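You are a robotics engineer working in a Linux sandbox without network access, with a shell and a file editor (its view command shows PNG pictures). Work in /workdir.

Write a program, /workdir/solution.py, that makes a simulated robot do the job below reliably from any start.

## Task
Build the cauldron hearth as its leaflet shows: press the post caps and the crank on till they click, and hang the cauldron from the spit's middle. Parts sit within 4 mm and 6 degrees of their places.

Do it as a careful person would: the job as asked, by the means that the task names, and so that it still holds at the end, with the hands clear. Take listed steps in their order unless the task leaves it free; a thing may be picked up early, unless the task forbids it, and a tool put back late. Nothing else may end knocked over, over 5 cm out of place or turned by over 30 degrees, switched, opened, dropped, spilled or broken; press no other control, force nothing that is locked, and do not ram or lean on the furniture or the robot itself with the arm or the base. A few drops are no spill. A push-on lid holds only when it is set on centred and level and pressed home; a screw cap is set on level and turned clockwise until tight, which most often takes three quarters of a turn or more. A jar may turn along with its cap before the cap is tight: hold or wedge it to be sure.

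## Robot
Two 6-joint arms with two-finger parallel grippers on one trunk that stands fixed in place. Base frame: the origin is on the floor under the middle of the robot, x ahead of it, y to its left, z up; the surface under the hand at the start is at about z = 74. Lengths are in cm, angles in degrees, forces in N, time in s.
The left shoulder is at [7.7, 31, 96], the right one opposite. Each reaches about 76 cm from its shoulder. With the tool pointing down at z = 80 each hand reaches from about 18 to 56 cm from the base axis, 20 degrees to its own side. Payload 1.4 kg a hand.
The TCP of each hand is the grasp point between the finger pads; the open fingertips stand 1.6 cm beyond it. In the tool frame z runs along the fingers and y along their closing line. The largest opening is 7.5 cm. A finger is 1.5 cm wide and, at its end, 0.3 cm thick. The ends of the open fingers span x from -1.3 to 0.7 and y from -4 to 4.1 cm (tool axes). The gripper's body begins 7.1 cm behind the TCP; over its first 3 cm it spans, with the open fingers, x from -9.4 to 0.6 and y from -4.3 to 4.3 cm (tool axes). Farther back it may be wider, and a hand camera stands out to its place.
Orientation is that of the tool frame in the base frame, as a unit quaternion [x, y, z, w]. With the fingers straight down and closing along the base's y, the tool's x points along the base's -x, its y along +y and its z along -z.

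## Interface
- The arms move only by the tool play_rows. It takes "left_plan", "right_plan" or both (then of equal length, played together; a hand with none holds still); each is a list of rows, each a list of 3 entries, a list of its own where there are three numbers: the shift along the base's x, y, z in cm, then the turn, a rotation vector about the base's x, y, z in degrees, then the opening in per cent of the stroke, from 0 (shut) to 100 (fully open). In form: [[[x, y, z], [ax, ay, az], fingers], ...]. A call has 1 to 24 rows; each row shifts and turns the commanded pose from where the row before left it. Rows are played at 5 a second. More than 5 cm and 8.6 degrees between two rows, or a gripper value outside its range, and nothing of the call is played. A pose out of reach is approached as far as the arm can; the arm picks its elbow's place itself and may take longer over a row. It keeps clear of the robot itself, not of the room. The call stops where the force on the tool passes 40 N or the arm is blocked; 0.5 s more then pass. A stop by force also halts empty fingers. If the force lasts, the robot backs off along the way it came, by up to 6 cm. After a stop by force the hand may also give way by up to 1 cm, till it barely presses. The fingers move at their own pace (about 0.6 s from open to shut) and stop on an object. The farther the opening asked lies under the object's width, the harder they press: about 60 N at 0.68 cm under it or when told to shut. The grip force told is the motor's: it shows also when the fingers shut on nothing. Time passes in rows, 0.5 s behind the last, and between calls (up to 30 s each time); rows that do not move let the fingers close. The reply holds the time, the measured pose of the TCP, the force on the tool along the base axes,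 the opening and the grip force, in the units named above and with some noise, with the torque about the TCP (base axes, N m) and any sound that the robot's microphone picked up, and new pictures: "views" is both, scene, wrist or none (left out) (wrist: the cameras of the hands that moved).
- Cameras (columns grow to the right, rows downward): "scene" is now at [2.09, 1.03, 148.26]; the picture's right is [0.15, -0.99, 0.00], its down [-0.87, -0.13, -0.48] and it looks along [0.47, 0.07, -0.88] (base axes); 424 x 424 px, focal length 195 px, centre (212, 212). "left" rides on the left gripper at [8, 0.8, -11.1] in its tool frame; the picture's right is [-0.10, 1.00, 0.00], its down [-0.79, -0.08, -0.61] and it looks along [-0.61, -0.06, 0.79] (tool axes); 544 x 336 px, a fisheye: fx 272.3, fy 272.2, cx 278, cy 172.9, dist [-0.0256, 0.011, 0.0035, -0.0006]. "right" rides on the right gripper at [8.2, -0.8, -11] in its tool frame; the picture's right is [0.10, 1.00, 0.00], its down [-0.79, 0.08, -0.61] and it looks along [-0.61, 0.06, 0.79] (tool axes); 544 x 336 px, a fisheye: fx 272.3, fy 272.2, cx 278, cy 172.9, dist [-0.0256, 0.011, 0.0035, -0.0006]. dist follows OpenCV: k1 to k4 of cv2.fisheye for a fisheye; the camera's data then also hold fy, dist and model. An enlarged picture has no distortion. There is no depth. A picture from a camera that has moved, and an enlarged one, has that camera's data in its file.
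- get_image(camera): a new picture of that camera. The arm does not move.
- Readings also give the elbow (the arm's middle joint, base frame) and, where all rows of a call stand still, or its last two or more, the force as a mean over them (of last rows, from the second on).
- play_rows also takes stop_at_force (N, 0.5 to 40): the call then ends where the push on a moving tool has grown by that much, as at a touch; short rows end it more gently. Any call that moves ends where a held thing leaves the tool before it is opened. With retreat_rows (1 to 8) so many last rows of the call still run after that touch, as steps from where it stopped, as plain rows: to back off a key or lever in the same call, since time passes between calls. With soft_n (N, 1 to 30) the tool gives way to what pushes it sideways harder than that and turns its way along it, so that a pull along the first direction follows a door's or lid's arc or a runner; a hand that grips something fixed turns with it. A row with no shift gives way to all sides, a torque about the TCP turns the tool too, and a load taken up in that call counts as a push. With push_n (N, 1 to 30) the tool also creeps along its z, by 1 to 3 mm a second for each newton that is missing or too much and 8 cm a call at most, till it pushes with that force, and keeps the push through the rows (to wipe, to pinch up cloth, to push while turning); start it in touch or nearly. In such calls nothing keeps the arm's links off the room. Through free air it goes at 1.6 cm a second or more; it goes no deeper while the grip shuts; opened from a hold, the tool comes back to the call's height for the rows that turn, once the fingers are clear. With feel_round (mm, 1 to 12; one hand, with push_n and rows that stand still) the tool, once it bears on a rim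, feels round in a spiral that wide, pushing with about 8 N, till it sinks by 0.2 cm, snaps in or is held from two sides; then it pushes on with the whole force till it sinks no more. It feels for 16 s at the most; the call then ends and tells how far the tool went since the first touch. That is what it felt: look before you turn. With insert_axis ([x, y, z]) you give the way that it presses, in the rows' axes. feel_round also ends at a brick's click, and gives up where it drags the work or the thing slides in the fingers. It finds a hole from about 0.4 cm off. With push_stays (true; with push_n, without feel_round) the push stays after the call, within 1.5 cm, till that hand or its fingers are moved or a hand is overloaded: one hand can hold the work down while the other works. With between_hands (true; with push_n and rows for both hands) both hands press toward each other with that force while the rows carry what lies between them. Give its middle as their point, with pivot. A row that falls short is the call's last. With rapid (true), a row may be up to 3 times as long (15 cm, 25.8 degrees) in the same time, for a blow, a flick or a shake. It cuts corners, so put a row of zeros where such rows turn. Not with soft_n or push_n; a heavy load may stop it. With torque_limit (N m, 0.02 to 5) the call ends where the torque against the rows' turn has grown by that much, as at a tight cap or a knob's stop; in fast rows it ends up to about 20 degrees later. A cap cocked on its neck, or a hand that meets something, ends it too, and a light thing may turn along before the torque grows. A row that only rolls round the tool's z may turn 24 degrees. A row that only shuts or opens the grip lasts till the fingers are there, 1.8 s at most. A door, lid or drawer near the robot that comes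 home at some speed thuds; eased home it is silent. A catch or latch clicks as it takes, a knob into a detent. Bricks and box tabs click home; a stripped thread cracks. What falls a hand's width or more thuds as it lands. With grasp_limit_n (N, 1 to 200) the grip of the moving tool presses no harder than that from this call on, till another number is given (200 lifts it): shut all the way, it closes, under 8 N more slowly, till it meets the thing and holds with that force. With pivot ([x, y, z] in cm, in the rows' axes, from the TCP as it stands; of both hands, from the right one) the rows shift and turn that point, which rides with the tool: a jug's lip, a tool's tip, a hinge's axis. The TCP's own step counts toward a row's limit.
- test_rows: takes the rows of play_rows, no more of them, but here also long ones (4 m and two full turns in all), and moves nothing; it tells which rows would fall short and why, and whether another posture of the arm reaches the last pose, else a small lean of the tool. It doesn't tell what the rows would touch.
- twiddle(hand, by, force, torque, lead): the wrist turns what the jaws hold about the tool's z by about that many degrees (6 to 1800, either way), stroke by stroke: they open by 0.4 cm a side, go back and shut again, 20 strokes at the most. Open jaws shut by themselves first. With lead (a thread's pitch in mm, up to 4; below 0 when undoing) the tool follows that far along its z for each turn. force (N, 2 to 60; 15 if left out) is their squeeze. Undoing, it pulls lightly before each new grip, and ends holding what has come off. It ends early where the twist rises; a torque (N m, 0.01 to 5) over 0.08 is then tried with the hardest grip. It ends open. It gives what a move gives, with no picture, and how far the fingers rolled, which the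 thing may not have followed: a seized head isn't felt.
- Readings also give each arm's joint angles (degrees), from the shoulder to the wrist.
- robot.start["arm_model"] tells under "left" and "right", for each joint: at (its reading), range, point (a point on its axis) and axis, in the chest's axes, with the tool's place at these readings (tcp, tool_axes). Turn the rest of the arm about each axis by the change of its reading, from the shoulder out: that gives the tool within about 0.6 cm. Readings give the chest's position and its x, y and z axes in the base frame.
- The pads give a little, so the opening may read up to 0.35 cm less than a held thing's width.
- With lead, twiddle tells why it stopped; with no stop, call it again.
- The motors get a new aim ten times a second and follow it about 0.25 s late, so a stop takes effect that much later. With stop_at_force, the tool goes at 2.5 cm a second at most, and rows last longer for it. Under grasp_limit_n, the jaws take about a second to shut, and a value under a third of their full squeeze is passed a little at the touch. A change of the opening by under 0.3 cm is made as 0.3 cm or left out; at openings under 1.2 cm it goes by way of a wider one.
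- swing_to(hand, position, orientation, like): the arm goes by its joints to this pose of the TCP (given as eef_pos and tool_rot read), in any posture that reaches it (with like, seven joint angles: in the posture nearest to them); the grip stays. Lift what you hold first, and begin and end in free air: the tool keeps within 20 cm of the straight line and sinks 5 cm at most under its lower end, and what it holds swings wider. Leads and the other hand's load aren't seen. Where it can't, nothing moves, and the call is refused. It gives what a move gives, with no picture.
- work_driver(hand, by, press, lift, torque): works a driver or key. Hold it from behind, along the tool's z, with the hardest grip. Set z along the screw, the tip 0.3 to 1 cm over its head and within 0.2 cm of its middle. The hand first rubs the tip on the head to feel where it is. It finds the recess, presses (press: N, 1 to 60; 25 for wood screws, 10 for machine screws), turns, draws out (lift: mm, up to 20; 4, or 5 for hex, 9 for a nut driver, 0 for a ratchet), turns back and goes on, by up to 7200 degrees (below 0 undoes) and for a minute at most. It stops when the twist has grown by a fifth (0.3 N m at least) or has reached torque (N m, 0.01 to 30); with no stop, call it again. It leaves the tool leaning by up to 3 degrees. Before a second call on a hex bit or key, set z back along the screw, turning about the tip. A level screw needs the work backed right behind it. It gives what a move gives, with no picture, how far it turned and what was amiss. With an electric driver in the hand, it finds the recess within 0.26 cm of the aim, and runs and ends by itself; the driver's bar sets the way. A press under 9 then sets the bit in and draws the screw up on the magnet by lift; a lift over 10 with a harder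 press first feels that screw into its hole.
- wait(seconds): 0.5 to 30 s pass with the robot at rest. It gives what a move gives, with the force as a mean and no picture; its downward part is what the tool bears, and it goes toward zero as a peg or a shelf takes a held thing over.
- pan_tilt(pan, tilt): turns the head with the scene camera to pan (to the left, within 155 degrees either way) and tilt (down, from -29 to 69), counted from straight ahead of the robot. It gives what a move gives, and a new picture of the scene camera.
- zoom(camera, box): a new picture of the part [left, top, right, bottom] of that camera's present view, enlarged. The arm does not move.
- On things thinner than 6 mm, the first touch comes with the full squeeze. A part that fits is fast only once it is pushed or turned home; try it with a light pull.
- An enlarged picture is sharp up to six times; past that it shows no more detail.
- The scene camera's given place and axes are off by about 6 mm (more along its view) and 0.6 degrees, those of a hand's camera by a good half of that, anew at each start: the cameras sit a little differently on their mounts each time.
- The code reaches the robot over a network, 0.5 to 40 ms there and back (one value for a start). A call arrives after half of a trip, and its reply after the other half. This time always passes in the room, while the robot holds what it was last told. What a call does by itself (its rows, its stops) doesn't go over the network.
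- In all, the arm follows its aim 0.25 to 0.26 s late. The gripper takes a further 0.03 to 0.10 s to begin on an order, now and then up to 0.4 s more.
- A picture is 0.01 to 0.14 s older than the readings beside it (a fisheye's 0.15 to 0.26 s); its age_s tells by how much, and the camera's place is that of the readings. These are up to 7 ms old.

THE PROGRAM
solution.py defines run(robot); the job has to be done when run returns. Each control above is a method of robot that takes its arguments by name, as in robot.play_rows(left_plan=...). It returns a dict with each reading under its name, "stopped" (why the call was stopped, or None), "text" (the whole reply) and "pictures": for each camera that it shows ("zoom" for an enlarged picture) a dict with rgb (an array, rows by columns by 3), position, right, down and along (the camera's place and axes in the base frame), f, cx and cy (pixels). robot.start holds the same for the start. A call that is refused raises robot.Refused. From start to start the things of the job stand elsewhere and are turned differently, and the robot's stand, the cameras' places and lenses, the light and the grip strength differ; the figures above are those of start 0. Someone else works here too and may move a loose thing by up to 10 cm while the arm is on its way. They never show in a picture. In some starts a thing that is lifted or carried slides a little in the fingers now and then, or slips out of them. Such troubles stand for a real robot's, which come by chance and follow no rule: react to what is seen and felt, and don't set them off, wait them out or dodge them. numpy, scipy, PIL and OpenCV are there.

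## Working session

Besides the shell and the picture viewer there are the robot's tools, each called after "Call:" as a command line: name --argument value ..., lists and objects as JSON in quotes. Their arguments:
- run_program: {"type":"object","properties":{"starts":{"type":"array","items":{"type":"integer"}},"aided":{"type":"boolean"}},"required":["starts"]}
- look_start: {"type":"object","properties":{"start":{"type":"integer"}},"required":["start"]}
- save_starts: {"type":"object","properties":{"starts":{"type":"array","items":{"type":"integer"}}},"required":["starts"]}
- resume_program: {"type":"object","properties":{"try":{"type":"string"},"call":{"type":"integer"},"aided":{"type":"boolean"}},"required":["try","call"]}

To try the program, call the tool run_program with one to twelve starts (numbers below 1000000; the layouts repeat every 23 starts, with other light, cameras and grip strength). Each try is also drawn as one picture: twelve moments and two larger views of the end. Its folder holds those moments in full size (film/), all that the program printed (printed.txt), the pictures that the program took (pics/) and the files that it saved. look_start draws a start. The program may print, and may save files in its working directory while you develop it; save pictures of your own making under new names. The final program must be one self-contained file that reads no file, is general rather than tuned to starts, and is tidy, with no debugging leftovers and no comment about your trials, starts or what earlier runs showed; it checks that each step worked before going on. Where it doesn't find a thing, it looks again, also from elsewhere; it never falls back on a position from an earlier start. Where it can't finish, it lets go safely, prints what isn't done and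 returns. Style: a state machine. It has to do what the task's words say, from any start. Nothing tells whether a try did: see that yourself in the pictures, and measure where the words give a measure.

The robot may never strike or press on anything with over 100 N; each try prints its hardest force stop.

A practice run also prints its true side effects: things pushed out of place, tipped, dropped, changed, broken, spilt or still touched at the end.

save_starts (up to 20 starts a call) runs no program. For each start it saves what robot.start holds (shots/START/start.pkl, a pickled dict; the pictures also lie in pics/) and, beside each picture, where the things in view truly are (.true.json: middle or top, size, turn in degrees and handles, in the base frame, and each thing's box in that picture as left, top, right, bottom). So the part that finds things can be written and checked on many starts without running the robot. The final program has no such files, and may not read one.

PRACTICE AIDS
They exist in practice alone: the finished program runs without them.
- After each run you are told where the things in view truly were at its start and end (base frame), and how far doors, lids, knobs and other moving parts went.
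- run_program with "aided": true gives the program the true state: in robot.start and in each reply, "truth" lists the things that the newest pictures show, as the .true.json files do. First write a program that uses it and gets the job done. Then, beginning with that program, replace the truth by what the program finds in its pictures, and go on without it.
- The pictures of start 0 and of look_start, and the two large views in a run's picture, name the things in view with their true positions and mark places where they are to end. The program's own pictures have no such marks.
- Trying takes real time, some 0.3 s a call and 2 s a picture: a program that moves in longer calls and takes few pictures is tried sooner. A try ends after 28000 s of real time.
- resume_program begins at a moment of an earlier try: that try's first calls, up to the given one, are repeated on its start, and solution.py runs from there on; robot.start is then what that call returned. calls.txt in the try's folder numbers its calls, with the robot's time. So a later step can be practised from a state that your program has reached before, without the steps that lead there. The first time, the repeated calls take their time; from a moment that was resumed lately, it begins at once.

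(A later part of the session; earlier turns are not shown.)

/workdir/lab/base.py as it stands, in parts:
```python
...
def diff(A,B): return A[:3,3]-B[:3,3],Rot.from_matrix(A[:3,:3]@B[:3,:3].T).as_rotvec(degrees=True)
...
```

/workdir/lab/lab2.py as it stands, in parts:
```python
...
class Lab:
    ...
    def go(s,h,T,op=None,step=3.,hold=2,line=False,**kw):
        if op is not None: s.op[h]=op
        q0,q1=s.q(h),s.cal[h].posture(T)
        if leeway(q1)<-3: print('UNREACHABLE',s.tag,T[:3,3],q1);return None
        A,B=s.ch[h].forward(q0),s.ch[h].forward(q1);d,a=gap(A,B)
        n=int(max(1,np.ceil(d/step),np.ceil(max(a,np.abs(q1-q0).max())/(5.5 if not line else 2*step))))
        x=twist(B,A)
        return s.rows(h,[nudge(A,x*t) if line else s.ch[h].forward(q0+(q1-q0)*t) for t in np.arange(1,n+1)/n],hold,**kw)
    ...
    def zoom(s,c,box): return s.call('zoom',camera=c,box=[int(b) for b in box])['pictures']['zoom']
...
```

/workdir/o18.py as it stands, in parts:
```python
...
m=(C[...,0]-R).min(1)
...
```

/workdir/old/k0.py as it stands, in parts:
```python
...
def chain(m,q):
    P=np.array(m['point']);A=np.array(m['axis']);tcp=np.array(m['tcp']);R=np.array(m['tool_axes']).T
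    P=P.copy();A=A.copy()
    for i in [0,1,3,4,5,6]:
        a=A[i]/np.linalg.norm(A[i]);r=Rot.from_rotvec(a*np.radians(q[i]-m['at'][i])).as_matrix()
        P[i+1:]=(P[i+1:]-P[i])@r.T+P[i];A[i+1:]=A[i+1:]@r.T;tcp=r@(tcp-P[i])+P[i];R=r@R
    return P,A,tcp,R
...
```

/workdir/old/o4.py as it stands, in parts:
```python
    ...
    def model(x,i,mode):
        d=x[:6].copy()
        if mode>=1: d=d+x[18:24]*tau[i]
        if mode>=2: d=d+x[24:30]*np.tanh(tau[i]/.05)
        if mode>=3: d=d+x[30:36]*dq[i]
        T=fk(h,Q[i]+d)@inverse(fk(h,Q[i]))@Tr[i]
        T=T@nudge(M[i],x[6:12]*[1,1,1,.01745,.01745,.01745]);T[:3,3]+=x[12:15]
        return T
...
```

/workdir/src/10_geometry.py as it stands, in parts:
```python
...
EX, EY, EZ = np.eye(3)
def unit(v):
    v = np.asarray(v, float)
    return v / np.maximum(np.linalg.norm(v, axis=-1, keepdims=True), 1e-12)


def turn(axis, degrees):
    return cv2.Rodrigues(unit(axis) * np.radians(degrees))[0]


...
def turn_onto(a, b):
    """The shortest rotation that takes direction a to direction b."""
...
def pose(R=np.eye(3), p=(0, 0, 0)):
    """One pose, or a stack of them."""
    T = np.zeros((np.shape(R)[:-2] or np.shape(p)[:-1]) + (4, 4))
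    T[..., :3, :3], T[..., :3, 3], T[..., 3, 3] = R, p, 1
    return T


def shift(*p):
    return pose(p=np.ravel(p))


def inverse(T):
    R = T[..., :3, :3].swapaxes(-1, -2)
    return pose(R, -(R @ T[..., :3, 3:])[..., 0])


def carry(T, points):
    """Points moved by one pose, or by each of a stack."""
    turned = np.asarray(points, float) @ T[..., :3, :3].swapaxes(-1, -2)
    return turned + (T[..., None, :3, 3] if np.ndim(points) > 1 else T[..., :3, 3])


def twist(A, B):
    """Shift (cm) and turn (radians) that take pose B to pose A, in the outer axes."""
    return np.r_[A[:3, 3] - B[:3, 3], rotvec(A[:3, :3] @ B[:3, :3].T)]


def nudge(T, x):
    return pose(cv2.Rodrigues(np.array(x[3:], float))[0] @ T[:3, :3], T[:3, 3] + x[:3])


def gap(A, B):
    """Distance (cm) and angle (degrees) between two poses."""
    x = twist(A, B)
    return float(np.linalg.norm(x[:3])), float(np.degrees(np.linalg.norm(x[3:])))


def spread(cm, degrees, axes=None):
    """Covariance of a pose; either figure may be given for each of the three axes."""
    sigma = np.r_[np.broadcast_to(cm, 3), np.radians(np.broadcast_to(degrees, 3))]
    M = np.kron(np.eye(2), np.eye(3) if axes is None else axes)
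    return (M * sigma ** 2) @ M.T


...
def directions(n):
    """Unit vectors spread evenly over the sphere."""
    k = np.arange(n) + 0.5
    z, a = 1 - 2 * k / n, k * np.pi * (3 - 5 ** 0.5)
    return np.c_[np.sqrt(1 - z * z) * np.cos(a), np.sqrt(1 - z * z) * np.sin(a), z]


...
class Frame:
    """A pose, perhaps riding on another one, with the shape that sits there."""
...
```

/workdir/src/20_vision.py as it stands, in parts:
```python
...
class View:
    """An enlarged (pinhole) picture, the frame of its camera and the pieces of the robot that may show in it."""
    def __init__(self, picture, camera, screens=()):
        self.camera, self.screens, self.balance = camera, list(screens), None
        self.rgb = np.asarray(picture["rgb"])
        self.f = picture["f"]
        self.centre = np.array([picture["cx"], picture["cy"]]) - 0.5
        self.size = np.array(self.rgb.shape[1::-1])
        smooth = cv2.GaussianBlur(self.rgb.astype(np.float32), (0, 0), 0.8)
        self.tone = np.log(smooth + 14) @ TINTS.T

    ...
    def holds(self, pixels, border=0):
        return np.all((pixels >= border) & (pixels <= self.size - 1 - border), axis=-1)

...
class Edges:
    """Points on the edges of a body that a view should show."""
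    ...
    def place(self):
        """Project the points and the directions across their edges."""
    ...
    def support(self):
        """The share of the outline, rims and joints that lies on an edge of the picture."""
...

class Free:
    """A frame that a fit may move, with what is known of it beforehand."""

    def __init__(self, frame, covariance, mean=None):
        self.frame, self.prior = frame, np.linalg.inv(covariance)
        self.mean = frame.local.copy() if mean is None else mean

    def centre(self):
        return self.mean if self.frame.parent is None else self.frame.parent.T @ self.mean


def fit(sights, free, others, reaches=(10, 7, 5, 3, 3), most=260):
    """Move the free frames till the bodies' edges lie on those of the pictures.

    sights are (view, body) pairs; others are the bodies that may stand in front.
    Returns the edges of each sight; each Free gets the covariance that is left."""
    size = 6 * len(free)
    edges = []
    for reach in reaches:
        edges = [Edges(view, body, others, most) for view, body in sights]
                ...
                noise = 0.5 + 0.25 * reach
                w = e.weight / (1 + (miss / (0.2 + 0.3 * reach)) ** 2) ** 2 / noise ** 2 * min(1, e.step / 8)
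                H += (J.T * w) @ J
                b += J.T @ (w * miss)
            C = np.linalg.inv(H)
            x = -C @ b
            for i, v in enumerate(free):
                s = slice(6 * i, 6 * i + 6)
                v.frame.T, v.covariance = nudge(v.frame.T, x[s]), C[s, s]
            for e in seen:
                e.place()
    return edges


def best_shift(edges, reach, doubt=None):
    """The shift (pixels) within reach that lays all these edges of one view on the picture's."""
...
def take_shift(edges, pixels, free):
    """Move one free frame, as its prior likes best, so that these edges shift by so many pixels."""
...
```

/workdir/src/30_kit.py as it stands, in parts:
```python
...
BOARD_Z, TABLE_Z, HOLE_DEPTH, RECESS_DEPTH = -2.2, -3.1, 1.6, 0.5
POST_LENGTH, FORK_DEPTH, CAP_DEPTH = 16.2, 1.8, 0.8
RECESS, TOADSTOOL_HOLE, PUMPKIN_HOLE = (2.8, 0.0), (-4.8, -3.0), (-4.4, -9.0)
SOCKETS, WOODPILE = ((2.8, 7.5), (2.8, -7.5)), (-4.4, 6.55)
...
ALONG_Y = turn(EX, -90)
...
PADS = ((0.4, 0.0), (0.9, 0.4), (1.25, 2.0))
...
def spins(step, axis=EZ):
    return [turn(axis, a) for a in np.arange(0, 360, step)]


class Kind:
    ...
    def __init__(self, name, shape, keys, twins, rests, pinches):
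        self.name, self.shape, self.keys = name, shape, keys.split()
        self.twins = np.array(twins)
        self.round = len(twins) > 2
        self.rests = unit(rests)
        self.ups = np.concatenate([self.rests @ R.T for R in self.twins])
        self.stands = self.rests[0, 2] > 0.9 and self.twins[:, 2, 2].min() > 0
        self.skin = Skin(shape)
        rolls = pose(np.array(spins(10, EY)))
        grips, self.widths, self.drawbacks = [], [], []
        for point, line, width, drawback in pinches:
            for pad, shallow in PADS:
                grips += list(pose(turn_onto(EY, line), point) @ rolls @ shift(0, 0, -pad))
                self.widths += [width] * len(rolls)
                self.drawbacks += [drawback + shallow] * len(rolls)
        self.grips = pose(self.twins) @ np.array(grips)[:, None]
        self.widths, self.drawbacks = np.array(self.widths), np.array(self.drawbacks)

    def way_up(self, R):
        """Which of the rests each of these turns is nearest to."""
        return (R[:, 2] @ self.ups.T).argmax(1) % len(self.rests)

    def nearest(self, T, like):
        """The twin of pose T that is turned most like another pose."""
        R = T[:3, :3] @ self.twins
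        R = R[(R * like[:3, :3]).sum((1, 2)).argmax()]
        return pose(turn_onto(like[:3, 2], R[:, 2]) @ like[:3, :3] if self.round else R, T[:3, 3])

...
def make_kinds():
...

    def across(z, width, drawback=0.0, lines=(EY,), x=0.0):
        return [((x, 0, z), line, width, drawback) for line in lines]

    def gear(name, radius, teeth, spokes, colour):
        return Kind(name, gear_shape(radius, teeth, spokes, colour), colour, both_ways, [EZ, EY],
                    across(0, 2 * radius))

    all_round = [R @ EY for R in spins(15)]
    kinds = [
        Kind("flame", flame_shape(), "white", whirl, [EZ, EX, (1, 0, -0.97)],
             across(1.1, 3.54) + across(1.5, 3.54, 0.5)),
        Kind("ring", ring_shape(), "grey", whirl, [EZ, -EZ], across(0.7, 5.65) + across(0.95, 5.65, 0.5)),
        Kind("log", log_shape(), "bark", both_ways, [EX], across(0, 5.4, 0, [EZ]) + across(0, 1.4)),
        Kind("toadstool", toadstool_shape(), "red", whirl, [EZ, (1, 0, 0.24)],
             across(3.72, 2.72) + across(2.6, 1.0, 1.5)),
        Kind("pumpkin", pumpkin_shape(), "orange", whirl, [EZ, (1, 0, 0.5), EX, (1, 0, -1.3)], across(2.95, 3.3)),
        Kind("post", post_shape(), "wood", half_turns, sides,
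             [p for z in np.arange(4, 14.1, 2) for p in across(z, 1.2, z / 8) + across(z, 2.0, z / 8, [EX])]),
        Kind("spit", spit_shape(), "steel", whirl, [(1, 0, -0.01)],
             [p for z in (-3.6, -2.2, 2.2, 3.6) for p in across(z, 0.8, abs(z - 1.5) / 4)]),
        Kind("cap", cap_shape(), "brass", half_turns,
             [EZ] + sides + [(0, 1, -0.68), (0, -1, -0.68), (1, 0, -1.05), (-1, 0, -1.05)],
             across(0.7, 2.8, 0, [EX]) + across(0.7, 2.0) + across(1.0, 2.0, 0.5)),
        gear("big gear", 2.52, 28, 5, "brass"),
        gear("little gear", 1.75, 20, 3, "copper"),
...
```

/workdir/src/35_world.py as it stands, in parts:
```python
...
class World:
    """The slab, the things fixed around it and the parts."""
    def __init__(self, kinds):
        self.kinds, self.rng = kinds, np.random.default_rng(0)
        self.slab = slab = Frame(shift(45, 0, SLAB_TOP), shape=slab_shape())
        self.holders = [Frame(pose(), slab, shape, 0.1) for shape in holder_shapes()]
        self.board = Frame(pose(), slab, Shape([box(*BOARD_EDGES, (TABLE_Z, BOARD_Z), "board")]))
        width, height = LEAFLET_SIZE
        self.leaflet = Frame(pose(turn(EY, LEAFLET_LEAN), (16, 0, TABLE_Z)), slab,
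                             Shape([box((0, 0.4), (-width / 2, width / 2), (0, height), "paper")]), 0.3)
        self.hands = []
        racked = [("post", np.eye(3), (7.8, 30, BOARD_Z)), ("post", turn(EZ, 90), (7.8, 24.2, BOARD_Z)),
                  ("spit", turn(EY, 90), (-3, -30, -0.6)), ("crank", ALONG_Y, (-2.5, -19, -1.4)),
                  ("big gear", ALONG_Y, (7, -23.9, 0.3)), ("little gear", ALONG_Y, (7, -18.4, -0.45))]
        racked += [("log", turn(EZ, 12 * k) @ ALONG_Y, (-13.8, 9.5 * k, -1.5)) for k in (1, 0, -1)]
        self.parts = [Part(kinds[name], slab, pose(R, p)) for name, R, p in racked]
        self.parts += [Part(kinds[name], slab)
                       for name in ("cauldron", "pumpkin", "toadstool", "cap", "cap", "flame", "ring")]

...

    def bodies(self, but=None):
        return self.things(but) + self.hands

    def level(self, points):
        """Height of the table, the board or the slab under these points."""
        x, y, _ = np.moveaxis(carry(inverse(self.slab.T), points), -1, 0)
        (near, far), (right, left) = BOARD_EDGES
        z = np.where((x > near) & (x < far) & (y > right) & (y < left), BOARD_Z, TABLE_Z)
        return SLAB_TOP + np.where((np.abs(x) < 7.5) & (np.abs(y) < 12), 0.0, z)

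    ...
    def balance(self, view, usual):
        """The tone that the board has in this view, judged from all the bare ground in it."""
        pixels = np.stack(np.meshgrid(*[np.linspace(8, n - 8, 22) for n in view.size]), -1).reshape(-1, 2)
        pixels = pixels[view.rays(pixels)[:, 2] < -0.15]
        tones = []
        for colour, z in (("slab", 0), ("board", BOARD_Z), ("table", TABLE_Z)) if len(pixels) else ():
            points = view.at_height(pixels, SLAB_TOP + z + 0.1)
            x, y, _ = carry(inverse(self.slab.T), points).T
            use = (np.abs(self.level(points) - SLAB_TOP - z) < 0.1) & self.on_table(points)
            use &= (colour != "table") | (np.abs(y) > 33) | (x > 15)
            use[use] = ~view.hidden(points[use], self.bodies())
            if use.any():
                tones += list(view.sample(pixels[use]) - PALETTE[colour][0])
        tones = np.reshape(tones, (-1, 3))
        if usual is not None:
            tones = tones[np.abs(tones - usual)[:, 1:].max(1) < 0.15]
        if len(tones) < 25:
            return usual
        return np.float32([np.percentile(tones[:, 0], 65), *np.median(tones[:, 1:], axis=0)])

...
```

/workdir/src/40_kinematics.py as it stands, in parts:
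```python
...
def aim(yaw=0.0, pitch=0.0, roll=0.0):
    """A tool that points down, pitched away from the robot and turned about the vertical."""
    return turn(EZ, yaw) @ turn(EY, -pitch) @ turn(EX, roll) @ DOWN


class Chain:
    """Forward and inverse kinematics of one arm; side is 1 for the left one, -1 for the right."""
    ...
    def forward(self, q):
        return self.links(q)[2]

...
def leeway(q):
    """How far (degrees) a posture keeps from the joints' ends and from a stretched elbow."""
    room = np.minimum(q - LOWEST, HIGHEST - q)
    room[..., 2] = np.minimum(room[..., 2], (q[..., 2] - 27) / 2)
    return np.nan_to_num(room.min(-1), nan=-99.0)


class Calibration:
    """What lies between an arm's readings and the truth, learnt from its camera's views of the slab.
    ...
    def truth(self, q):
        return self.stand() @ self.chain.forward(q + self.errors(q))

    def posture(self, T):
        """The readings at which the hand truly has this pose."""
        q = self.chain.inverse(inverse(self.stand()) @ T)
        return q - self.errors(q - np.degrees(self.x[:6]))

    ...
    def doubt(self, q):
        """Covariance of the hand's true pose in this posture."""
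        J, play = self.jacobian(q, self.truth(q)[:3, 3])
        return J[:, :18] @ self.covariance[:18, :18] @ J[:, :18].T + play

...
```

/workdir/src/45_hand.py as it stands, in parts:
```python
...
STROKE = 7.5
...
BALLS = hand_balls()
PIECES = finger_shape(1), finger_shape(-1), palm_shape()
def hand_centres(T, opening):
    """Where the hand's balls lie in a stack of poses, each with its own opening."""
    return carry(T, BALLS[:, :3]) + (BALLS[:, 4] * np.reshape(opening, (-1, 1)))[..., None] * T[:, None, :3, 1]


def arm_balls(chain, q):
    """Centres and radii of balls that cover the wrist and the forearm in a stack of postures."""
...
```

```bash
cd /workdir; mv o18.py old/
python3 - <<'E'
p='/workdir/src/20_vision.py';s=open(p).read()
a=s.index('class Free:');b=s.index('def fit(')
s=s[:a]+'''class Free:
    """A frame that a fit may move, with the covariance (in its parent's axes) that it has beforehand."""

    def __init__(self, frame, covariance):
        self.frame, self.mean, self.covariance = frame, frame.local.copy(), covariance
        self.axes = np.kron(np.eye(2), np.eye(3) if frame.parent is None else frame.parent.T[:3, :3])
        self.prior = np.linalg.inv(self.axes @ covariance @ self.axes.T)

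    def centre(self):
        return self.mean if self.frame.parent is None else self.frame.parent.T @ self.mean

    def reset(self):
        self.frame.local = self.mean.copy()


'''+s[b:]
s=s.replace("v.frame.T, v.covariance = nudge(v.frame.T, x[s]), C[s, s]","v.frame.T, v.covariance = nudge(v.frame.T, x[s]), v.axes.T @ C[s, s] @ v.axes")
open(p,'w').write(s)

p='/workdir/src/30_kit.py';s=open(p).read()
a=s.index("        rolls = pose(np.array(spins(10, EY)))");b=s.index("    def way_up")
s=s[:a]+'''        self.pinches = pinches

    @cached_property
    def grips(self):
        rolls = pose(np.array(spins(10, EY)))
        grips = [(pose(turn_onto(EY, line), point) @ roll @ shift(0, 0, -pad), width, drawback + shallow)
                 for point, line, width, drawback in self.pinches for pad, shallow in PADS for roll in rolls]
        return Grips(self, *map(np.array, zip(*grips))).workable()

'''+s[b:]
s=s.replace("for R in spins(15)]\n    kinds","for R in spins(30)]\n    kinds")
s=s.replace("(1, 0, -1.3)], across(2.95, 3.3)),","(1, 0, -1.3)],\n             across(2.95, 3.3) + across(0.7, 1.0, 2)),")
open(p,'w').write(s)

p='/workdir/src/35_world.py';s=open(p).read()
s=s.replace("        self.hands = []\n","")
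s=s.replace('''    def bodies(self, but=None):
        return self.things(but) + self.hands

''','')
s=s.replace("self.bodies(","self.things(")
open(p,'w').write(s)
E
cat > src/50_space.py <<'E'
# ---------------------------------------------------------------- keeping clear

# The robot's base and chest, each as the x and z that it reaches to.
BODY, SHOULDER_RADIUS = ((16.8, 86.3), (7.3, 100.3)), 7.3
SPHERE = directions(20)


def ball_dots(centres, radii):
    return (centres[:, None] + radii[:, None, None] * SPHERE).reshape(-1, 3)


def clearance(tree, centres, radii, limit):
    """How far the nearest ball of each row keeps from the tree's points, up to a limit."""
    room = np.full(len(centres), limit, float)
    for group in (radii < 0.8, radii >= 0.8):
        if group.any() and len(centres):
            distance = tree.query(centres[:, group], distance_upper_bound=limit + radii[group].max())[0]
            room = np.minimum(room, (distance - radii[group]).min(1))
    return room


class Space:
    """The room that the table, the things on it, the robot's body and the other arm leave to one arm."""

    def __init__(self, arm, but=(), alone=False):
        self.arm, self.world = arm, arm.world
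        dots = [carry(b.T, b.shape.dots) for b in arm.world.things() if b not in but and b is not arm.held]
        self.tree = cKDTree(np.vstack(dots if alone else dots + [arm.other.dots()]))

    def room(self, T, q, opening, limit, load=None):
        """Clearance of the hand, the forearm and a load (points in the tool frame) in a stack of postures."""
        links, sizes = arm_balls(self.arm.chain, q)
        centres, radii = np.concatenate([hand_centres(T, opening), links], 1), np.r_[BALLS[:, 3], sizes]
        x, y, z = np.moveaxis(centres[:, :-3], -1, 0)
        foot = self.arm.chain.foot
        body = np.sqrt((x - foot[0]) ** 2 + (y - foot[1]) ** 2 + np.maximum(z - foot[2], 0) ** 2) - SHOULDER_RADIUS
        for front, top in BODY:
            body = np.minimum(body, np.hypot(np.maximum(x - front, 0), np.maximum(z - top, 0)))
        free = (body > radii[:-3]).all(1)
        if load is not None:
            centres, radii = np.concatenate([centres, carry(T, load)], 1), np.r_[radii, np.full(len(load), 0.1)]
        room = np.where(free, (centres[..., 2] - self.world.level(centres) - radii).min(1), -1)
        live = room > -0.3
        room[live] = np.minimum(room[live], clearance(self.tree, centres[live], radii, limit))
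        return np.minimum(room, limit)

    def cost(self, T, opening, need, load=None):
        """What speaks against each of a stack of hand poses; infinite if out of reach or tighter than need."""
        q = self.arm.calibration.posture(T)
        spare = leeway(q)
        live = spare > 2
        opening = np.broadcast_to(opening, len(T))
        room = self.room(T[live], q[live], opening[live], need + 1.2, load) - need
        cost = np.full(len(T), np.inf)
        cost[live] = np.where(room < 0, np.inf, 4 * np.exp(-np.abs(room) / 0.3) + 4 * np.exp(-spare[live] / 7))
        return cost

    def screened(self, eyes, point, skip):
        """Whether something stands in the line from each eye to a point, its last few centimetres aside."""
        to = eyes - point
        steps = np.linspace(skip, np.linalg.norm(to, axis=1), 16).T
        return clearance(self.tree, point + unit(to)[:, None] * steps[..., None], np.zeros(16), 0.9) < 0.8

    def route(self, goal, margin):
        """Postures, one for each row, that lead from the present one to the goal; None if there are none."""
        arm, calibration, rng = self.arm, self.arm.calibration, self.world.rng
        load, opening = arm.load(), arm.width
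        ends = np.array([arm.q, goal])
        places = calibration.truth(ends)
        tight = self.room(places, ends, opening, margin, load)

        def spare(q):
            T = calibration.truth(q)
            away = np.linalg.norm(T[:, None, :3, 3] - places[:, :3, 3], axis=2)
            room = self.room(T, q, opening, margin + 1.5, load)
            return room - np.minimum((tight - 0.1 - 0.2 * np.abs(tight) + 0.15 * away).min(1), margin), room, T

        def leg(a, b):
            return np.linspace(a, b, int(np.abs(b - a).max() / 1.2) + 3)

        nodes = ends
        if spare(leg(*ends))[0].min() < 0:
            T = calibration.truth(np.linspace(*ends, 5))
            moves = [(back, up, pull) for back in (0, 3, 7) for up in (0, 4, 9, 16, 23) for pull in (0, 8)]
            vias = [shift(-pull, 0, up) @ U @ shift(0, 0, -back) for U in T for back, up, pull in moves]
            vias += [nudge(vias[i], rng.normal(0, (5, 5, 4, 0.4, 0.4, 0.4))) for i in rng.integers(len(vias), size=60)]
            q = calibration.posture(np.array(vias))
            q = q[leeway(q) > 1]
            q = q[np.abs(q[:, None] - ends).max(2).min(1) > 1]
            nodes = np.vstack([ends, q[spare(q)[0] > 0.2]])
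        marks = np.c_[nodes / 4, calibration.truth(nodes)[:, :3, 3]]
        length, tried = np.linalg.norm(marks[:, None] - marks, axis=2) + 2, set()
        while len(tried) < 500:
            before = dijkstra(length, indices=1, return_predecessors=True)[1]
            if before[0] < 0:
                return None
            path = [0]
            while path[-1] != 1:
                path.append(before[path[-1]])
            for a, b in zip(path, path[1:]):
                if (a, b) not in tried:
                    tried.add((a, b))
                    if spare(leg(nodes[a], nodes[b]))[0].min() < 0:
                        length[a, b] = length[b, a] = 0
                        length[[a, b]] *= 1.02
                        length[:, [a, b]] *= 1.02
                        break
            else:
                return np.vstack([self.pace(q, *spare(q)[1:]) for q in map(leg, nodes[path], nodes[path[1:]])])
        return None

    @staticmethod
    def pace(q, room, T):
        """Thin a straight leg out to rows, the shorter the less room there is; it ends with a row at rest."""
        shifts = np.linalg.norm(np.diff(T[:, :3, 3], axis=0), axis=1)
        turns = np.degrees(Rotation.from_matrix(T[1:, :3, :3] @ T[:-1, :3, :3].swapaxes(1, 2)).magnitude())
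        turns = np.maximum(turns, np.abs(np.diff(q, axis=0)).max(1))
        time = np.r_[0, np.cumsum(np.maximum(shifts, turns / 2) / np.clip(room[1:], 1.0, 3.2))]
        at = np.interp(np.linspace(0, time[-1], int(time[-1]) + 2), time, np.linspace(0, 1, len(q)))
        return q[0] + np.outer(np.r_[at[1:], 1], q[-1] - q[0])


E
cat > src/55_grips.py <<'E'
# ---------------------------------------------------------------- choosing grips

# How much wider than a part the fingers stand to take it and to let it go.
TAKE_SLACK, LEAVE_SLACK = 1.4, 0.7


class Grips:
    """Ways to hold a part: for each the tool's pose in the part's frame, once for every twin of the part."""

    def __init__(self, kind, poses, widths, drawbacks):
        self.kind, self.widths, self.drawbacks = kind, widths, drawbacks
        self.poses = pose(kind.twins) @ poses[:, None]
        self.tree = cKDTree(kind.shape.dots)
        self.stand_offs = np.full(len(poses), 3.0)
        near = np.arange(len(poses))
        while len(near):
            T = poses[near] @ pose(p=np.outer(self.stand_offs[near], -EZ))
            near = near[np.minimum(self.room(T, widths[near] + TAKE_SLACK), self.room(T, widths[near] / 2)) < 1.2]
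            self.stand_offs[near] += 1.5

    def room(self, T, opening):
        return clearance(self.tree, hand_centres(T, opening), BALLS[:, 3], 1.3)

    def workable(self):
        """Those in which the hand meets the part with its pads only, and can be drawn off it."""
        keep = np.flatnonzero(self.stand_offs < 11)
        for back in (0, 0.7, 1.5, 3, 5):
            keep = keep[self.room(self.poses[keep, 0] @ shift(0, 0, -back), self.widths[keep] + 0.5) > 0.15]
        return Grips(self.kind, self.poses[keep, 0], self.widths[keep], self.drawbacks[keep])

    def costs(self, space, course, slack, watch=None):
        """What speaks against each grip on a part that rests at the first pose of a course and is carried along it.

        watch is a point that the camera should see well, the way that the part goes there, and the part's pose."""
        count = self.poses.shape[1]
        poses = self.poses.reshape(-1, 4, 4)
        widths, stand_offs = np.repeat(self.widths, count), np.repeat(self.stand_offs, count)
        stages = [(course[0], 0, slack, 0.05), (course[0], 1, slack, 0.7), (course[0], 0.5, slack, 0.2),
                  (course[0], 0.2, slack, 0.1)] + [(T, 0, 0, 0.05) for T in course[1:]]
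        cost, live = np.zeros(len(poses)), np.arange(len(poses))
        for T, back, extra, need in stages:
            hands = T @ poses[live] @ pose(p=np.outer(back * stand_offs[live], -EZ))
            cost[live] = np.maximum(cost[live], space.cost(hands, widths[live] + extra, need))
            live = live[np.isfinite(cost[live])]
        if watch is not None and len(live):
            point, way, T = watch
            cameras = T @ poses[live] @ space.arm.calibration.mount
            x, y, z = carry(inverse(cameras), point).T
            slant = np.degrees(np.arccos(unit(point - cameras[:, :3, 3]) @ way))
            cost[live] += np.minimum(((slant - 52) / 20) ** 2, 4) + np.linalg.norm([x, y, z], axis=0) / 8
            cost[live] += 6 * ((np.abs(y) > 0.52 * z) | (np.abs(x) > z))
            cost[live] += 3 * space.screened(cameras[:, :3, 3], point, 3.0)
        return cost.reshape(-1, count)

    def hand(self, k, twin=0):
        """Points on the hand that has this grip, in the part's frame."""
        return ball_dots(hand_centres(self.poses[k, twin][None], self.widths[k] + LEAVE_SLACK)[0], BALLS[:, 3])


class Handover:
    """The best way to pass a part from one hand to the other in the air; its cost is infinite if there is none.

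    Each side comes as an arm, its grips, and what each of them costs before or after the passing."""

    def __init__(self, giver, gives, give_costs, taker, takes, take_costs):
        self.cost, self.giver, self.taker, self.takes = np.inf, giver, taker, takes
        rng, pairs = giver.world.rng, []
        best_gives, best_takes = ([k for k in np.argsort(c)[:n] if np.isfinite(c[k])]
                                  for c, n in ((give_costs, 24), (take_costs, 40)))
        if not best_gives or not best_takes:
            return
        twins = np.arange(0, takes.poses.shape[1], 1 + takes.kind.round)
        b, twin = (m.ravel() for m in np.meshgrid(best_takes, twins))
        for a in best_gives:
            tree, room = cKDTree(gives.hand(a)), np.full(len(b), 1.2)
            away = gives.poses[a, 0, :3, 2]
            for back, gone, slack in ((0, 0, TAKE_SLACK), (0, 0, 0), (1.5, 0, TAKE_SLACK), (4, 0, TAKE_SLACK),
                                      (0, 1.5, 0), (0, 4, 0)):
                live = room > 0.3
                T = shift(gone * away) @ takes.poses[b[live], twin[live]] @ shift(0, 0, -back)
                centres = hand_centres(T, takes.widths[b[live]] + slack)
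                room[live] = np.minimum(room[live], clearance(tree, centres, BALLS[:, 3], 1.2))
            cost = give_costs[a] + take_costs[b] + 10 * np.exp(-np.abs(room) / 0.4)
            pairs += [(cost[i], a, b[i], twin[i]) for i in np.flatnonzero(room > 0.3)]
        spaces = [Space(arm, alone=True) for arm in (giver, taker)]
        offers = pose(np.array([aim(giver.side * rng.uniform(-130, 30), rng.uniform(-10, 100), rng.uniform(-70, 70))
                                for _ in range(2500)]), rng.uniform((28, -12, 88), (44, 12, 106), (2500, 3)))
        offer_costs = spaces[0].cost(offers, STROKE, 3.0) + spaces[0].cost(offers @ shift(0, 0, -6), STROKE, 2.0)
        offers, offer_costs = offers[np.isfinite(offer_costs)], offer_costs[np.isfinite(offer_costs)]
        for cost, a, k, twin in sorted(pairs)[:400]:
            if cost + 1 > self.cost:
                break
            parts = offers @ inverse(gives.poses[a, 0])
            grasps = parts @ takes.poses[k, twin]
            ease = offer_costs + 4 * np.exp(-leeway(taker.chain.inverse(grasps)) / 7)
            for i in np.argsort(ease)[:4]:
                if ease[i] < 8 and cost + ease[i] < self.cost:
                    ease[i] += self.crowding(spaces[1], offers[i], grasps[i], parts[i], takes.stand_offs[k])
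                    if cost + ease[i] < self.cost:
                        self.cost, self.give, self.offer, self.take = cost + ease[i], a, offers[i], (k, twin)

    def crowding(self, space, offer, grasp, part, stand_off):
        """What speaks against the taker's pose, given the table and the giver's arm."""
        shape = self.takes.kind.shape
        hands = np.array([grasp, grasp @ shift(0, 0, -stand_off - 1)])
        cost = space.cost(hands, STROKE, 2.5, carry(inverse(grasp) @ part, shape.dots[::20])).max()
        if np.isinf(cost):
            return cost
        (ours, sizes), (theirs, _) = (arm_balls(arm.chain, arm.calibration.posture(T[None]))
                                      for arm, T in ((self.taker, grasp), (self.giver, offer)))
        for links, other_links, T in ((ours, theirs, offer), (theirs, ours, grasp)):
            tree = cKDTree(ball_dots(np.r_[other_links[0], hand_centres(T[None], STROKE)[0]], np.r_[sizes, BALLS[:, 3]]))
            cost += np.inf if clearance(tree, links, sizes, 3.0)[0] < 2.5 else 0
        return cost


E
cat > src/60_arm.py <<'E'
# ---------------------------------------------------------------- the arms

class Setback(Exception):
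    """A step went wrong; the job takes stock and tries again."""


def camera_pose(picture):
    axes = np.c_[picture["right"], picture["down"], picture["along"]]
    return pose(Rotation.from_matrix(axes).as_matrix(), picture["position"])


# Where a camera looks, in the tool frame, to see past the fingers; and the ways the hand may be turned for it.
PAST_FINGERS = unit((-0.33, 0, 0.94))
GLANCES = np.array([aim(yaw, pitch, roll) for yaw in range(-140, 141, 20) for pitch in range(-15, 61, 15)
                    for roll in range(-30, 31, 15)])


class Arm:
    """One arm: where its hand truly is, what it has been told, and what it holds."""

    def __init__(self, robot, world, name):
        self.robot, self.world, self.name = robot, world, name
        self.side = 1 if name == "left" else -1
        self.chain = Chain(self.side)
        self.lens = {key: robot.start["pictures"][name][key] for key in ("f", "cx", "cy")}
        self.frame_size = np.array(np.shape(robot.start["pictures"][name]["rgb"])[1::-1])
        self.command = self.tool(robot.start)
        mount = inverse(self.command) @ camera_pose(robot.start["pictures"][name])
        self.calibration = Calibration(self.chain, mount)
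        self.bias, self.lag, self.opening = pose(), np.zeros(6), STROKE
        self.held = self.other = None
        self.sounds = ""
        self.read(robot.start)

    def tool(self, reply):
        return pose(Rotation.from_quat(reply[self.name + "_tool_rot"]).as_matrix(), reply[self.name + "_eef_pos"])

    def read(self, reply):
        self.reading, self.width = self.tool(reply), reply[self.name + "_width"]
        self.force = np.array(reply.get(self.name + "_mean force", reply[self.name + "_ft_force"]))
        self.q = self.chain.inverse(self.reading)
        self.hand = Frame(self.bias @ self.calibration.truth(self.q))
        if self.held:
            self.held.parent = self.hand

    def dots(self):
        links, sizes = arm_balls(self.chain, self.q[None])
        return ball_dots(np.r_[links[0], hand_centres(self.hand.T[None], self.width)[0]], np.r_[sizes, BALLS[:, 3]])

    def load(self):
        return carry(self.held.local, self.held.shape.dots[::6]) if self.held else None

    def screens(self, margin):
        half = self.width / 2 + 0.1
        return [Frame(shift(0, y, 0), self.hand, shape, margin) for y, shape in zip((half, -half, 0), PIECES)]

    # -- moving

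    def play(self, commands, rest=2, **options):
        """Play commanded poses and some rows at rest; tells why it was stopped, if it was."""
        rows, percent = [], float(np.clip(100 * self.opening / STROKE, 0, 100))
        for T in list(commands) + [None] * rest:
            x = np.zeros(6) if T is None else twist(T, self.command)
            self.command = nudge(self.command, x)
            rows.append([x[:3].tolist(), np.degrees(x[3:]).tolist(), percent])
        for chunk in np.array_split(np.arange(len(rows)), (len(rows) + 23) // 24):
            reply = self.robot.play_rows(**{self.name + "_plan": [rows[i] for i in chunk]}, **options)
            self.read(reply)
            self.sounds += reply["text"] if "click" in reply["text"] else ""
            if reply["stopped"]:
                self.command = nudge(self.reading, self.lag)
                return reply["stopped"]
        return None

    def at_ease(self):
        """Note how far the command leads the hand, now that nothing touches it."""
        self.lag = twist(self.command, self.reading)

    def order(self, T):
        """The command that brings the hand to a true pose if nothing is in its way."""
        q = self.calibration.posture(inverse(self.bias) @ T)
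        if leeway(q) < -2:
            raise Setback("a pose is out of reach")
        return nudge(self.chain.forward(q), self.lag)

    def line(self, poses, step):
        """Commands along straight lines through true poses."""
        commands = [self.command]
        for T in poses:
            start = commands[-1]
            x = twist(self.order(T), start)
            n = int(max(np.linalg.norm(x[:3]), np.degrees(np.linalg.norm(x[3:])) / 2.5) / step) + 1
            commands += [nudge(start, x * k / n) for k in range(1, n + 1)]
        return commands[1:]

    def press(self, *poses, step=0.5, **options):
        """Aim the hand through poses that it may be kept from reaching."""
        stopped = self.play(self.line(poses, step), 3, **options)
        if stopped:
            raise Setback(stopped)

    def glide(self, *poses, step=1.0, **options):
        """Move straight through free air."""
        self.press(*poses, step=step, **options)
        self.at_ease()

    def travel(self, T, margin=2.0):
        """Go to a pose round whatever is in the way."""
        goal, space = self.calibration.posture(T), Space(self)
        path = None
        for room in (margin, margin / 2) if leeway(goal) > -1 else ():
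            path = space.route(goal, room) if path is None else path
        if path is None:
            raise Setback("no way leads there")
        self.bias = pose()
        stopped = self.play([nudge(U, self.lag) for U in self.chain.forward(path)])
        if stopped:
            raise Setback(stopped)
        self.at_ease()

    def park(self, margin=2.5):
        T = pose(aim(20 * self.side), (26, 42 * self.side, 101))
        if gap(T, self.hand.T)[0] > 4:
            self.travel(T, margin)

    def open(self, width, **options):
        self.opening = min(width, STROKE)
        self.play([], 4, **options)

    # -- looking

    def look(self, point, radius):
        """An enlarged picture of what lies within a radius of a point."""
        camera = Frame(self.calibration.mount, self.hand)
        x, y, z = d = carry(inverse(camera.T), point)
        f, off_axis = self.lens["f"], max(np.hypot(x, y), 1e-6)
        centre = np.array([self.lens["cx"], self.lens["cy"]]) + f * np.arctan2(off_axis, z) * d[:2] / off_axis
        half = int(np.clip(f * np.arctan2(radius, np.linalg.norm(d)), 50, 160))
        left, top = np.clip(centre, half, self.frame_size - half).astype(int) - half
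        box = [int(v) for v in (left, top, left + 2 * half, top + 2 * half)]
        picture = self.robot.zoom(camera=self.name, box=box)["pictures"]["zoom"]
        view = View(picture, camera, self.screens(0.1) + self.other.screens(0.4))
        view.doubt = self.calibration.doubt(self.q)
        return view

    def viewpoints(self, point, distance, margin, but=()):
        """Poses from which the camera sees a point, the camera's places, and what speaks against each."""
        eye = self.calibration.mount[:3, 3]
        T = pose(GLANCES, point - GLANCES @ (eye + distance * PAST_FINGERS))
        space, eyes = Space(self, alone=True), carry(T, eye)
        cost = space.cost(T, self.width, margin, self.load())
        live = np.isfinite(cost)
        cost[live] += 8 * Space(self, but, alone=True).screened(eyes[live], point, 1.5)
        cost[live] += np.abs(self.calibration.posture(T[live]) - self.q).max(1) / 100
        return T, eyes, cost

    def refine(self, views, parts, slack=0.5):
        """Fit the hand and some parts to views just taken; gives the support of the slab and of each part."""
        things, bodies = self.world.things(), [self.world.slab] + parts
        free = [Free(self.hand, views[0].doubt)] + [Free(part, part.doubt) for part in parts]
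        for body, variable in zip(bodies, free):
            edges = Edges(views[0], body, things)
            if len(edges) > 25:
                reach = slack * views[0].f / np.linalg.norm(edges.world.mean(0) - views[0].camera.T[:3, 3])
                take_shift([edges], best_shift([edges], reach), variable)
        edges = fit([(view, body) for body in bodies for view in views], free, things, (12, 8, 5, 3, 3))
        self.bias = self.hand.T @ inverse(self.calibration.truth(self.q))
        for part, variable in zip(parts, free[1:]):
            part.doubt = variable.covariance + spread(0.05, 0.7)
        return [support([e for e in edges if e.body is body]) for body in bodies]


E
python3 - <<'E'
p='/workdir/src/20_vision.py';s=open(p).read()
s=s.replace("class Free:",'''def support(edges):
    """The support of one body in several views, each counted by how much of it shows there."""
    return float(np.average([e.support() for e in edges], weights=[len(e) + 1e-6 for e in edges]))


class Free:''')
s=s.replace("self.camera, self.screens, self.balance = camera, list(screens), None","self.camera, self.screens = camera, list(screens)\n        self.balance = self.doubt = None")
open(p,'w').write(s)
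E
cat > src/65_seats.py <<'E'
# ---------------------------------------------------------------- where the parts belong

class Seat:
    """A part's place in the model.

    The part comes in along way (slab axes). Its tip meets the opening when it has depth left to go;
    it is carried there from stand_off short of its place."""

    def __init__(self, kind, base, local, depth, stand_off, way=-EZ, tip=(0, 0, 0), push=5.0, clicks=False):
        self.kind, self.base, self.local, self.part = kind, base, local, None
        self.depth, self.stand_off, self.push, self.clicks = depth, stand_off, push, clicks
        self.local_way, self.tip = np.array(way, float), np.array(tip, float)

    @property
    def bases(self):
        """The parts that it rests on."""
        return [self.base.part] if isinstance(self.base, Seat) else []

    @property
    def T(self):
        if not isinstance(self.base, Seat):
            return self.base.T @ self.local
        nominal = self.base.T
        return (self.base.kind.nearest(self.base.part.T, nominal) if self.base.part else nominal) @ self.local

    @property
    def way(self):
        return self.T[:3, :3] @ self.local_way

    def short(self, distance):
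        return shift(-distance * self.way) @ self.T

    def course(self):
        """The part's poses from its place outward."""
        return [self.short(d) for d in (0, self.depth, self.stand_off)]

    def watch(self):
        T = self.short(self.depth)
        return carry(self.T, self.tip) - self.depth * self.way, self.way, T


class SpitSeat(Seat):
    """The spit lies in the forks as the posts happen to lean."""

    def __init__(self, kind, slab, posts):
        super().__init__(kind, slab, pose(ALONG_Y, (RECESS[0], 0, SPIT_HEIGHT)), 1.4, 4.0, way=EY)
        self.posts = posts

    @property
    def bases(self):
        return [seat.part for seat in self.posts]

    @property
    def T(self):
        nominal = self.base.T @ self.local
        if not all(self.bases):
            return nominal
        left, right = (carry(post.T, (0, 0, SPIT_HEIGHT + HOLE_DEPTH)) for post in self.bases)
        return pose(turn_onto(nominal[:3, 2], left - right) @ nominal[:3, :3], (left + right) / 2)


class HookSeat(Seat):
    """The hook passes under the spit, rises behind it, comes forward over it and is let down."""

    COURSE = ((0, 0, 0), (0, 0, 1.0), (-0.9, 0, 1.55), (-1.65, 0, 1.0), (-1.65, 0, 0.4))

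    def course(self):
        return [self.T @ shift(p) for p in self.COURSE]


def make_seats(world):
    """The seats in the order of the leaflet's steps."""
    kinds, slab = world.kinds, world.slab

    def on_slab(name, place, z, depth, stand_off, R=np.eye(3), **more):
        return Seat(kinds[name], slab, pose(R, (*place, z)), depth, stand_off, **more)

    def log(dx, z, depth):
        return on_slab("log", np.add(WOODPILE, (dx, 0)), z, depth, 5.5 - z, ALONG_Y, way=EY, push=2.5)

    def on_spit(name, z, depth, **more):
        return Seat(kinds[name], spit, pose(turn(EZ, 90), (0, 0, z)), depth, depth + 2.5, way=EZ, **more)

    posts = [on_slab("post", socket, -HOLE_DEPTH, HOLE_DEPTH, 5.0) for socket in SOCKETS]
    spit = SpitSeat(kinds["spit"], slab, posts)
    hook = inverse(pose(ALONG_Y)) @ pose(turn(EZ, 180), (0, 0, -HOOK_HEIGHT))
    return [on_slab("flame", RECESS, -RECESS_DEPTH, RECESS_DEPTH, 4.5),
            on_slab("ring", RECESS, 0, 2.0 - RECESS_DEPTH, 5.5),
            log(0.71, 0.7, 1.9), log(-0.71, 0.7, 1.9), log(0, 1.91, 0.5),
            on_slab("toadstool", TOADSTOOL_HOLE, -HOLE_DEPTH, HOLE_DEPTH, 4.5),
            on_slab("pumpkin", PUMPKIN_HOLE, -HOLE_DEPTH, HOLE_DEPTH, 4.5),
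            *posts, spit,
            *[Seat(kinds["cap"], post, shift(0, 0, POST_LENGTH - CAP_DEPTH), CAP_DEPTH, 3.5, push=12, clicks=True)
              for post in posts],
            on_spit("big gear", -9.23, 2.76, tip=(0, 0, 0.39)), on_spit("little gear", -10.03, 1.96, tip=(0, 0, 0.39)),
            on_spit("crank", -10.45, 1.15, push=12, clicks=True),
            HookSeat(kinds["cauldron"], spit, hook, 1.0, 4.0, tip=(0, 0, HOOK_HEIGHT))]


E
sed -i 's/^POST_LENGTH, FORK_DEPTH, CAP_DEPTH = 16.2, 1.8, 0.8/POST_LENGTH, FORK_DEPTH, CAP_DEPTH = 16.2, 1.8, 0.8\nSPIT_HEIGHT, HOOK_HEIGHT = 13.2, 9.32/' src/30_kit.py
cat > lab/fake.py <<'E'
import time
class FakeRobot:
    def __init__(s,n=0): s.start=pickle.load(open(f'/workdir/shots/{n}/start.pkl','rb'))
def fake(K,xy=(43.3,2)):
    W=World(K);W.slab.T=shift(*xy,77.1);r=FakeRobot();A=[Arm(r,W,n) for n in('left','right')];A[0].other,A[1].other=A[1],A[0]
    for a in A: put(a,pose(aim(20*a.side),(26,42*a.side,101)))
    return W,A,make_seats(W)
def put(a,T): a.q=a.chain.inverse(T);a.hand=Frame(T)
def ypr(R):
    z=R[:,2];return 'z%s x%s'%(z.round(2),R[:,0].round(1))
E
cat > o19.py <<'E'
from lab.v import *
exec(open('lab/fake.py').read())
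K=make_kinds()
for k in K.values(): t=time.time();print(k.name,k.grips.poses.shape[:2],'%.1fs'%(time.time()-t),end='; ')
print()
for xy in ((43.3,2),(48.3,12),(48.3,-3)):
    W,A,S=fake(K,xy);print(xy)
    for s in S:
        p=next(p for p in W.parts if p.kind is s.kind and p.seat is None);G=s.kind.grips;t=time.time();o=''
        for a in A:
            sp=Space(a,[p],True);pl=G.costs(sp,s.course(),LEAVE_SLACK,s.watch())
            o+=' %s place n=%d %.1f'%(a.name[0],np.isfinite(pl.min(1)).sum(),(pl.min(1)+G.drawbacks).min())
            if p.found:
                pk=G.costs(sp,[shift(0,0,h)@p.T for h in (0,2,4)],TAKE_SLACK);c=pk.min(1)+pl.min(1)+G.drawbacks;k=c.argmin()
                o+=' pick n=%d both %.1f'%(np.isfinite(pk.min(1)).sum(),c[k])
                if np.isfinite(c[k]) and xy[1]==2: o+=' w%.1f %s'%(G.widths[k],ypr((s.T@G.poses[k,pl[k].argmin()])[:3,:3]))
        print(' %-11s'%s.kind.name,o,'%.1fs'%(time.time()-t));p.T=s.T;p.found=True;p.seat=s;s.part=p
E
python3 o19.py
```

```text
flame (216, 24) 0.2s; ring (216, 24) 0.2s; log (216, 48) 0.2s; toadstool (131, 24) 0.2s; pumpkin (143, 24) 0.2s; post (997, 2) 1.1s; spit (186, 24) 0.4s; cap (324, 2) 0.2s; big gear (108, 48) 0.1s; little gear (108, 48) 0.1s; crank (1235, 1) 1.3s; cauldron (1779, 1) 3.7s; 
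(43.3, 2)
 flame        l place n=25 5.5 r place n=25 5.6 3.4s
 ring         l place n=28 5.6 r place n=28 5.7 4.2s
 log          l place n=40 6.1 pick n=50 both 7.7 w5.4 z[ 0.26  0.   -0.97] x[-1.   0.  -0.3] r place n=40 6.7 pick n=46 both 8.8 w5.4 z[ 0.34  0.   -0.94] x[-0.9  0.  -0.3] 2.4s
 log          l place n=36 6.1 pick n=50 both 7.7 w5.4 z[ 0.26  0.   -0.97] x[-1.   0.  -0.3] r place n=36 6.5 pick n=50 both 8.1 w5.4 z[ 0.26  0.   -0.97] x[-1.  -0.  -0.3] 2.8s
 log          l place n=122 3.5 pick n=48 both 6.6 w5.4 z[ 0.26  0.   -0.97] x[-1.   0.  -0.3] r place n=114 3.8 pick n=52 both 6.8 w5.4 z[ 0.5   0.   -0.87] x[-0.9  0.  -0.5] 7.7s
 toadstool    l place n=36 2.3 r place n=36 2.3 3.9s
 pumpkin      l place n=29 3.4 r place n=29 3.4 3.0s
 post         l place n=224 3.6 pick n=139 both 5.3 w1.2 z[ 0.34  0.   -0.94] x[-0.9  0.  -0.3] r place n=138 5.3 pick n=0 both inf 2.5s
 post         l place n=89 5.2 pick n=193 both 6.5 w1.2 z[ 0.77  0.   -0.64] x[-0.6  0.  -0.8] r place n=261 3.6 pick n=0 both inf 2.5s
 spit         l place n=124 2.6 pick n=12 both 10.8 w0.8 z[ 0.85  0.17 -0.49] x[-0.2  1.   0.1] r place n=124 1.9 pick n=71 both 5.2 w0.8 z[ 0.49  0.17 -0.85] x[ 0.1 -1.  -0.2] 3.5s
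 cap          l place n=69 3.3 r place n=17 5.1 0.3s
 cap          l place n=35 4.4 r place n=79 3.5 0.4s
 big gear     l place n=40 6.3 pick n=0 both inf r place n=102 2.1 pick n=68 both 3.0 w5.0 z[ 0.26  0.   -0.97] x[ 0. -1. -0.] 3.8s
 little gear  l place n=0 inf pick n=0 both inf r place n=0 inf pick n=44 both inf 1.9s
 crank        l place n=11 8.8 pick n=0 both inf r place n=136 3.9 pick n=7 both inf 0.6s
 cauldron     l place n=4 8.6 r place n=2 11.2 0.5s
(48.3, 12)
 flame        l place n=25 5.5 r place n=6 6.8 2.1s
 ring         l place n=28 5.6 r place n=7 7.1 2.6s
 log          l place n=40 6.1 pick n=52 both 7.7 r place n=0 inf pick n=4 both inf 1.8s
 log          l place n=36 6.1 pick n=52 both 7.7 r place n=0 inf pick n=44 both inf 2.3s
 log          l place n=122 3.5 pick n=52 both 6.5 r place n=108 7.5 pick n=48 both 10.5 6.2s
 toadstool    l place n=36 2.3 r place n=30 2.4 2.6s
 pumpkin      l place n=29 3.4 r place n=30 3.5 2.7s
 post         l place n=187 3.8 pick n=84 both 5.8 r place n=52 9.4 pick n=0 both inf 1.6s
 post         l place n=113 5.2 pick n=85 both 13.2 r place n=124 3.8 pick n=0 both inf 1.6s
 spit         l place n=139 2.5 pick n=20 both 9.0 r place n=122 2.6 pick n=73 both 5.9 3.3s
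 cap          l place n=44 4.5 r place n=9 9.3 0.2s
 cap          l place n=41 4.6 r place n=43 6.0 0.3s
 big gear     l place n=48 5.2 pick n=0 both inf r place n=108 2.6 pick n=64 both 4.7 3.6s
 little gear  l place n=0 inf pick n=0 both inf r place n=2 9.0 pick n=38 both inf 1.6s
 crank        l place n=30 6.7 pick n=0 both inf r place n=134 4.5 pick n=7 both inf 0.7s
 cauldron     l place n=4 8.8 r place n=0 inf 0.3s
(48.3, -3)
 flame        l place n=16 5.9 r place n=22 5.7 1.8s
 ring         l place n=18 6.1 r place n=25 5.8 2.3s
 log          l place n=40 6.2 pick n=50 both 7.8 r place n=40 6.6 pick n=46 both 8.6 2.3s
 log          l place n=36 6.2 pick n=48 both 7.9 r place n=36 6.5 pick n=50 both 8.0 2.7s
 log          l place n=120 3.6 pick n=44 both 7.7 r place n=114 3.8 pick n=52 both 6.8 7.3s
 toadstool    l place n=33 2.4 r place n=36 2.3 2.7s
 pumpkin      l place n=19 3.7 r place n=30 3.4 2.0s
 post         l place n=191 3.7 pick n=84 both 6.7 r place n=132 5.3 pick n=0 both inf 2.0s
 post         l place n=64 5.6 pick n=102 both 7.4 r place n=256 3.7 pick n=0 both inf 1.9s
 spit         l place n=131 2.7 pick n=0 both inf r place n=138 1.9 pick n=75 both 5.2 2.9s
 cap          l place n=50 4.6 r place n=14 7.9 0.2s
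 cap          l place n=26 7.8 r place n=74 4.0 0.3s
 big gear     l place n=34 6.8 pick n=0 both inf r place n=102 2.2 pick n=54 both 3.4 3.1s
 little gear  l place n=0 inf pick n=0 both inf r place n=0 inf pick n=44 both inf 1.5s
 crank        l place n=12 7.0 pick n=0 both inf r place n=118 3.9 pick n=7 both inf 0.5s
 cauldron     l place n=0 inf r place n=0 inf 0.4s
```

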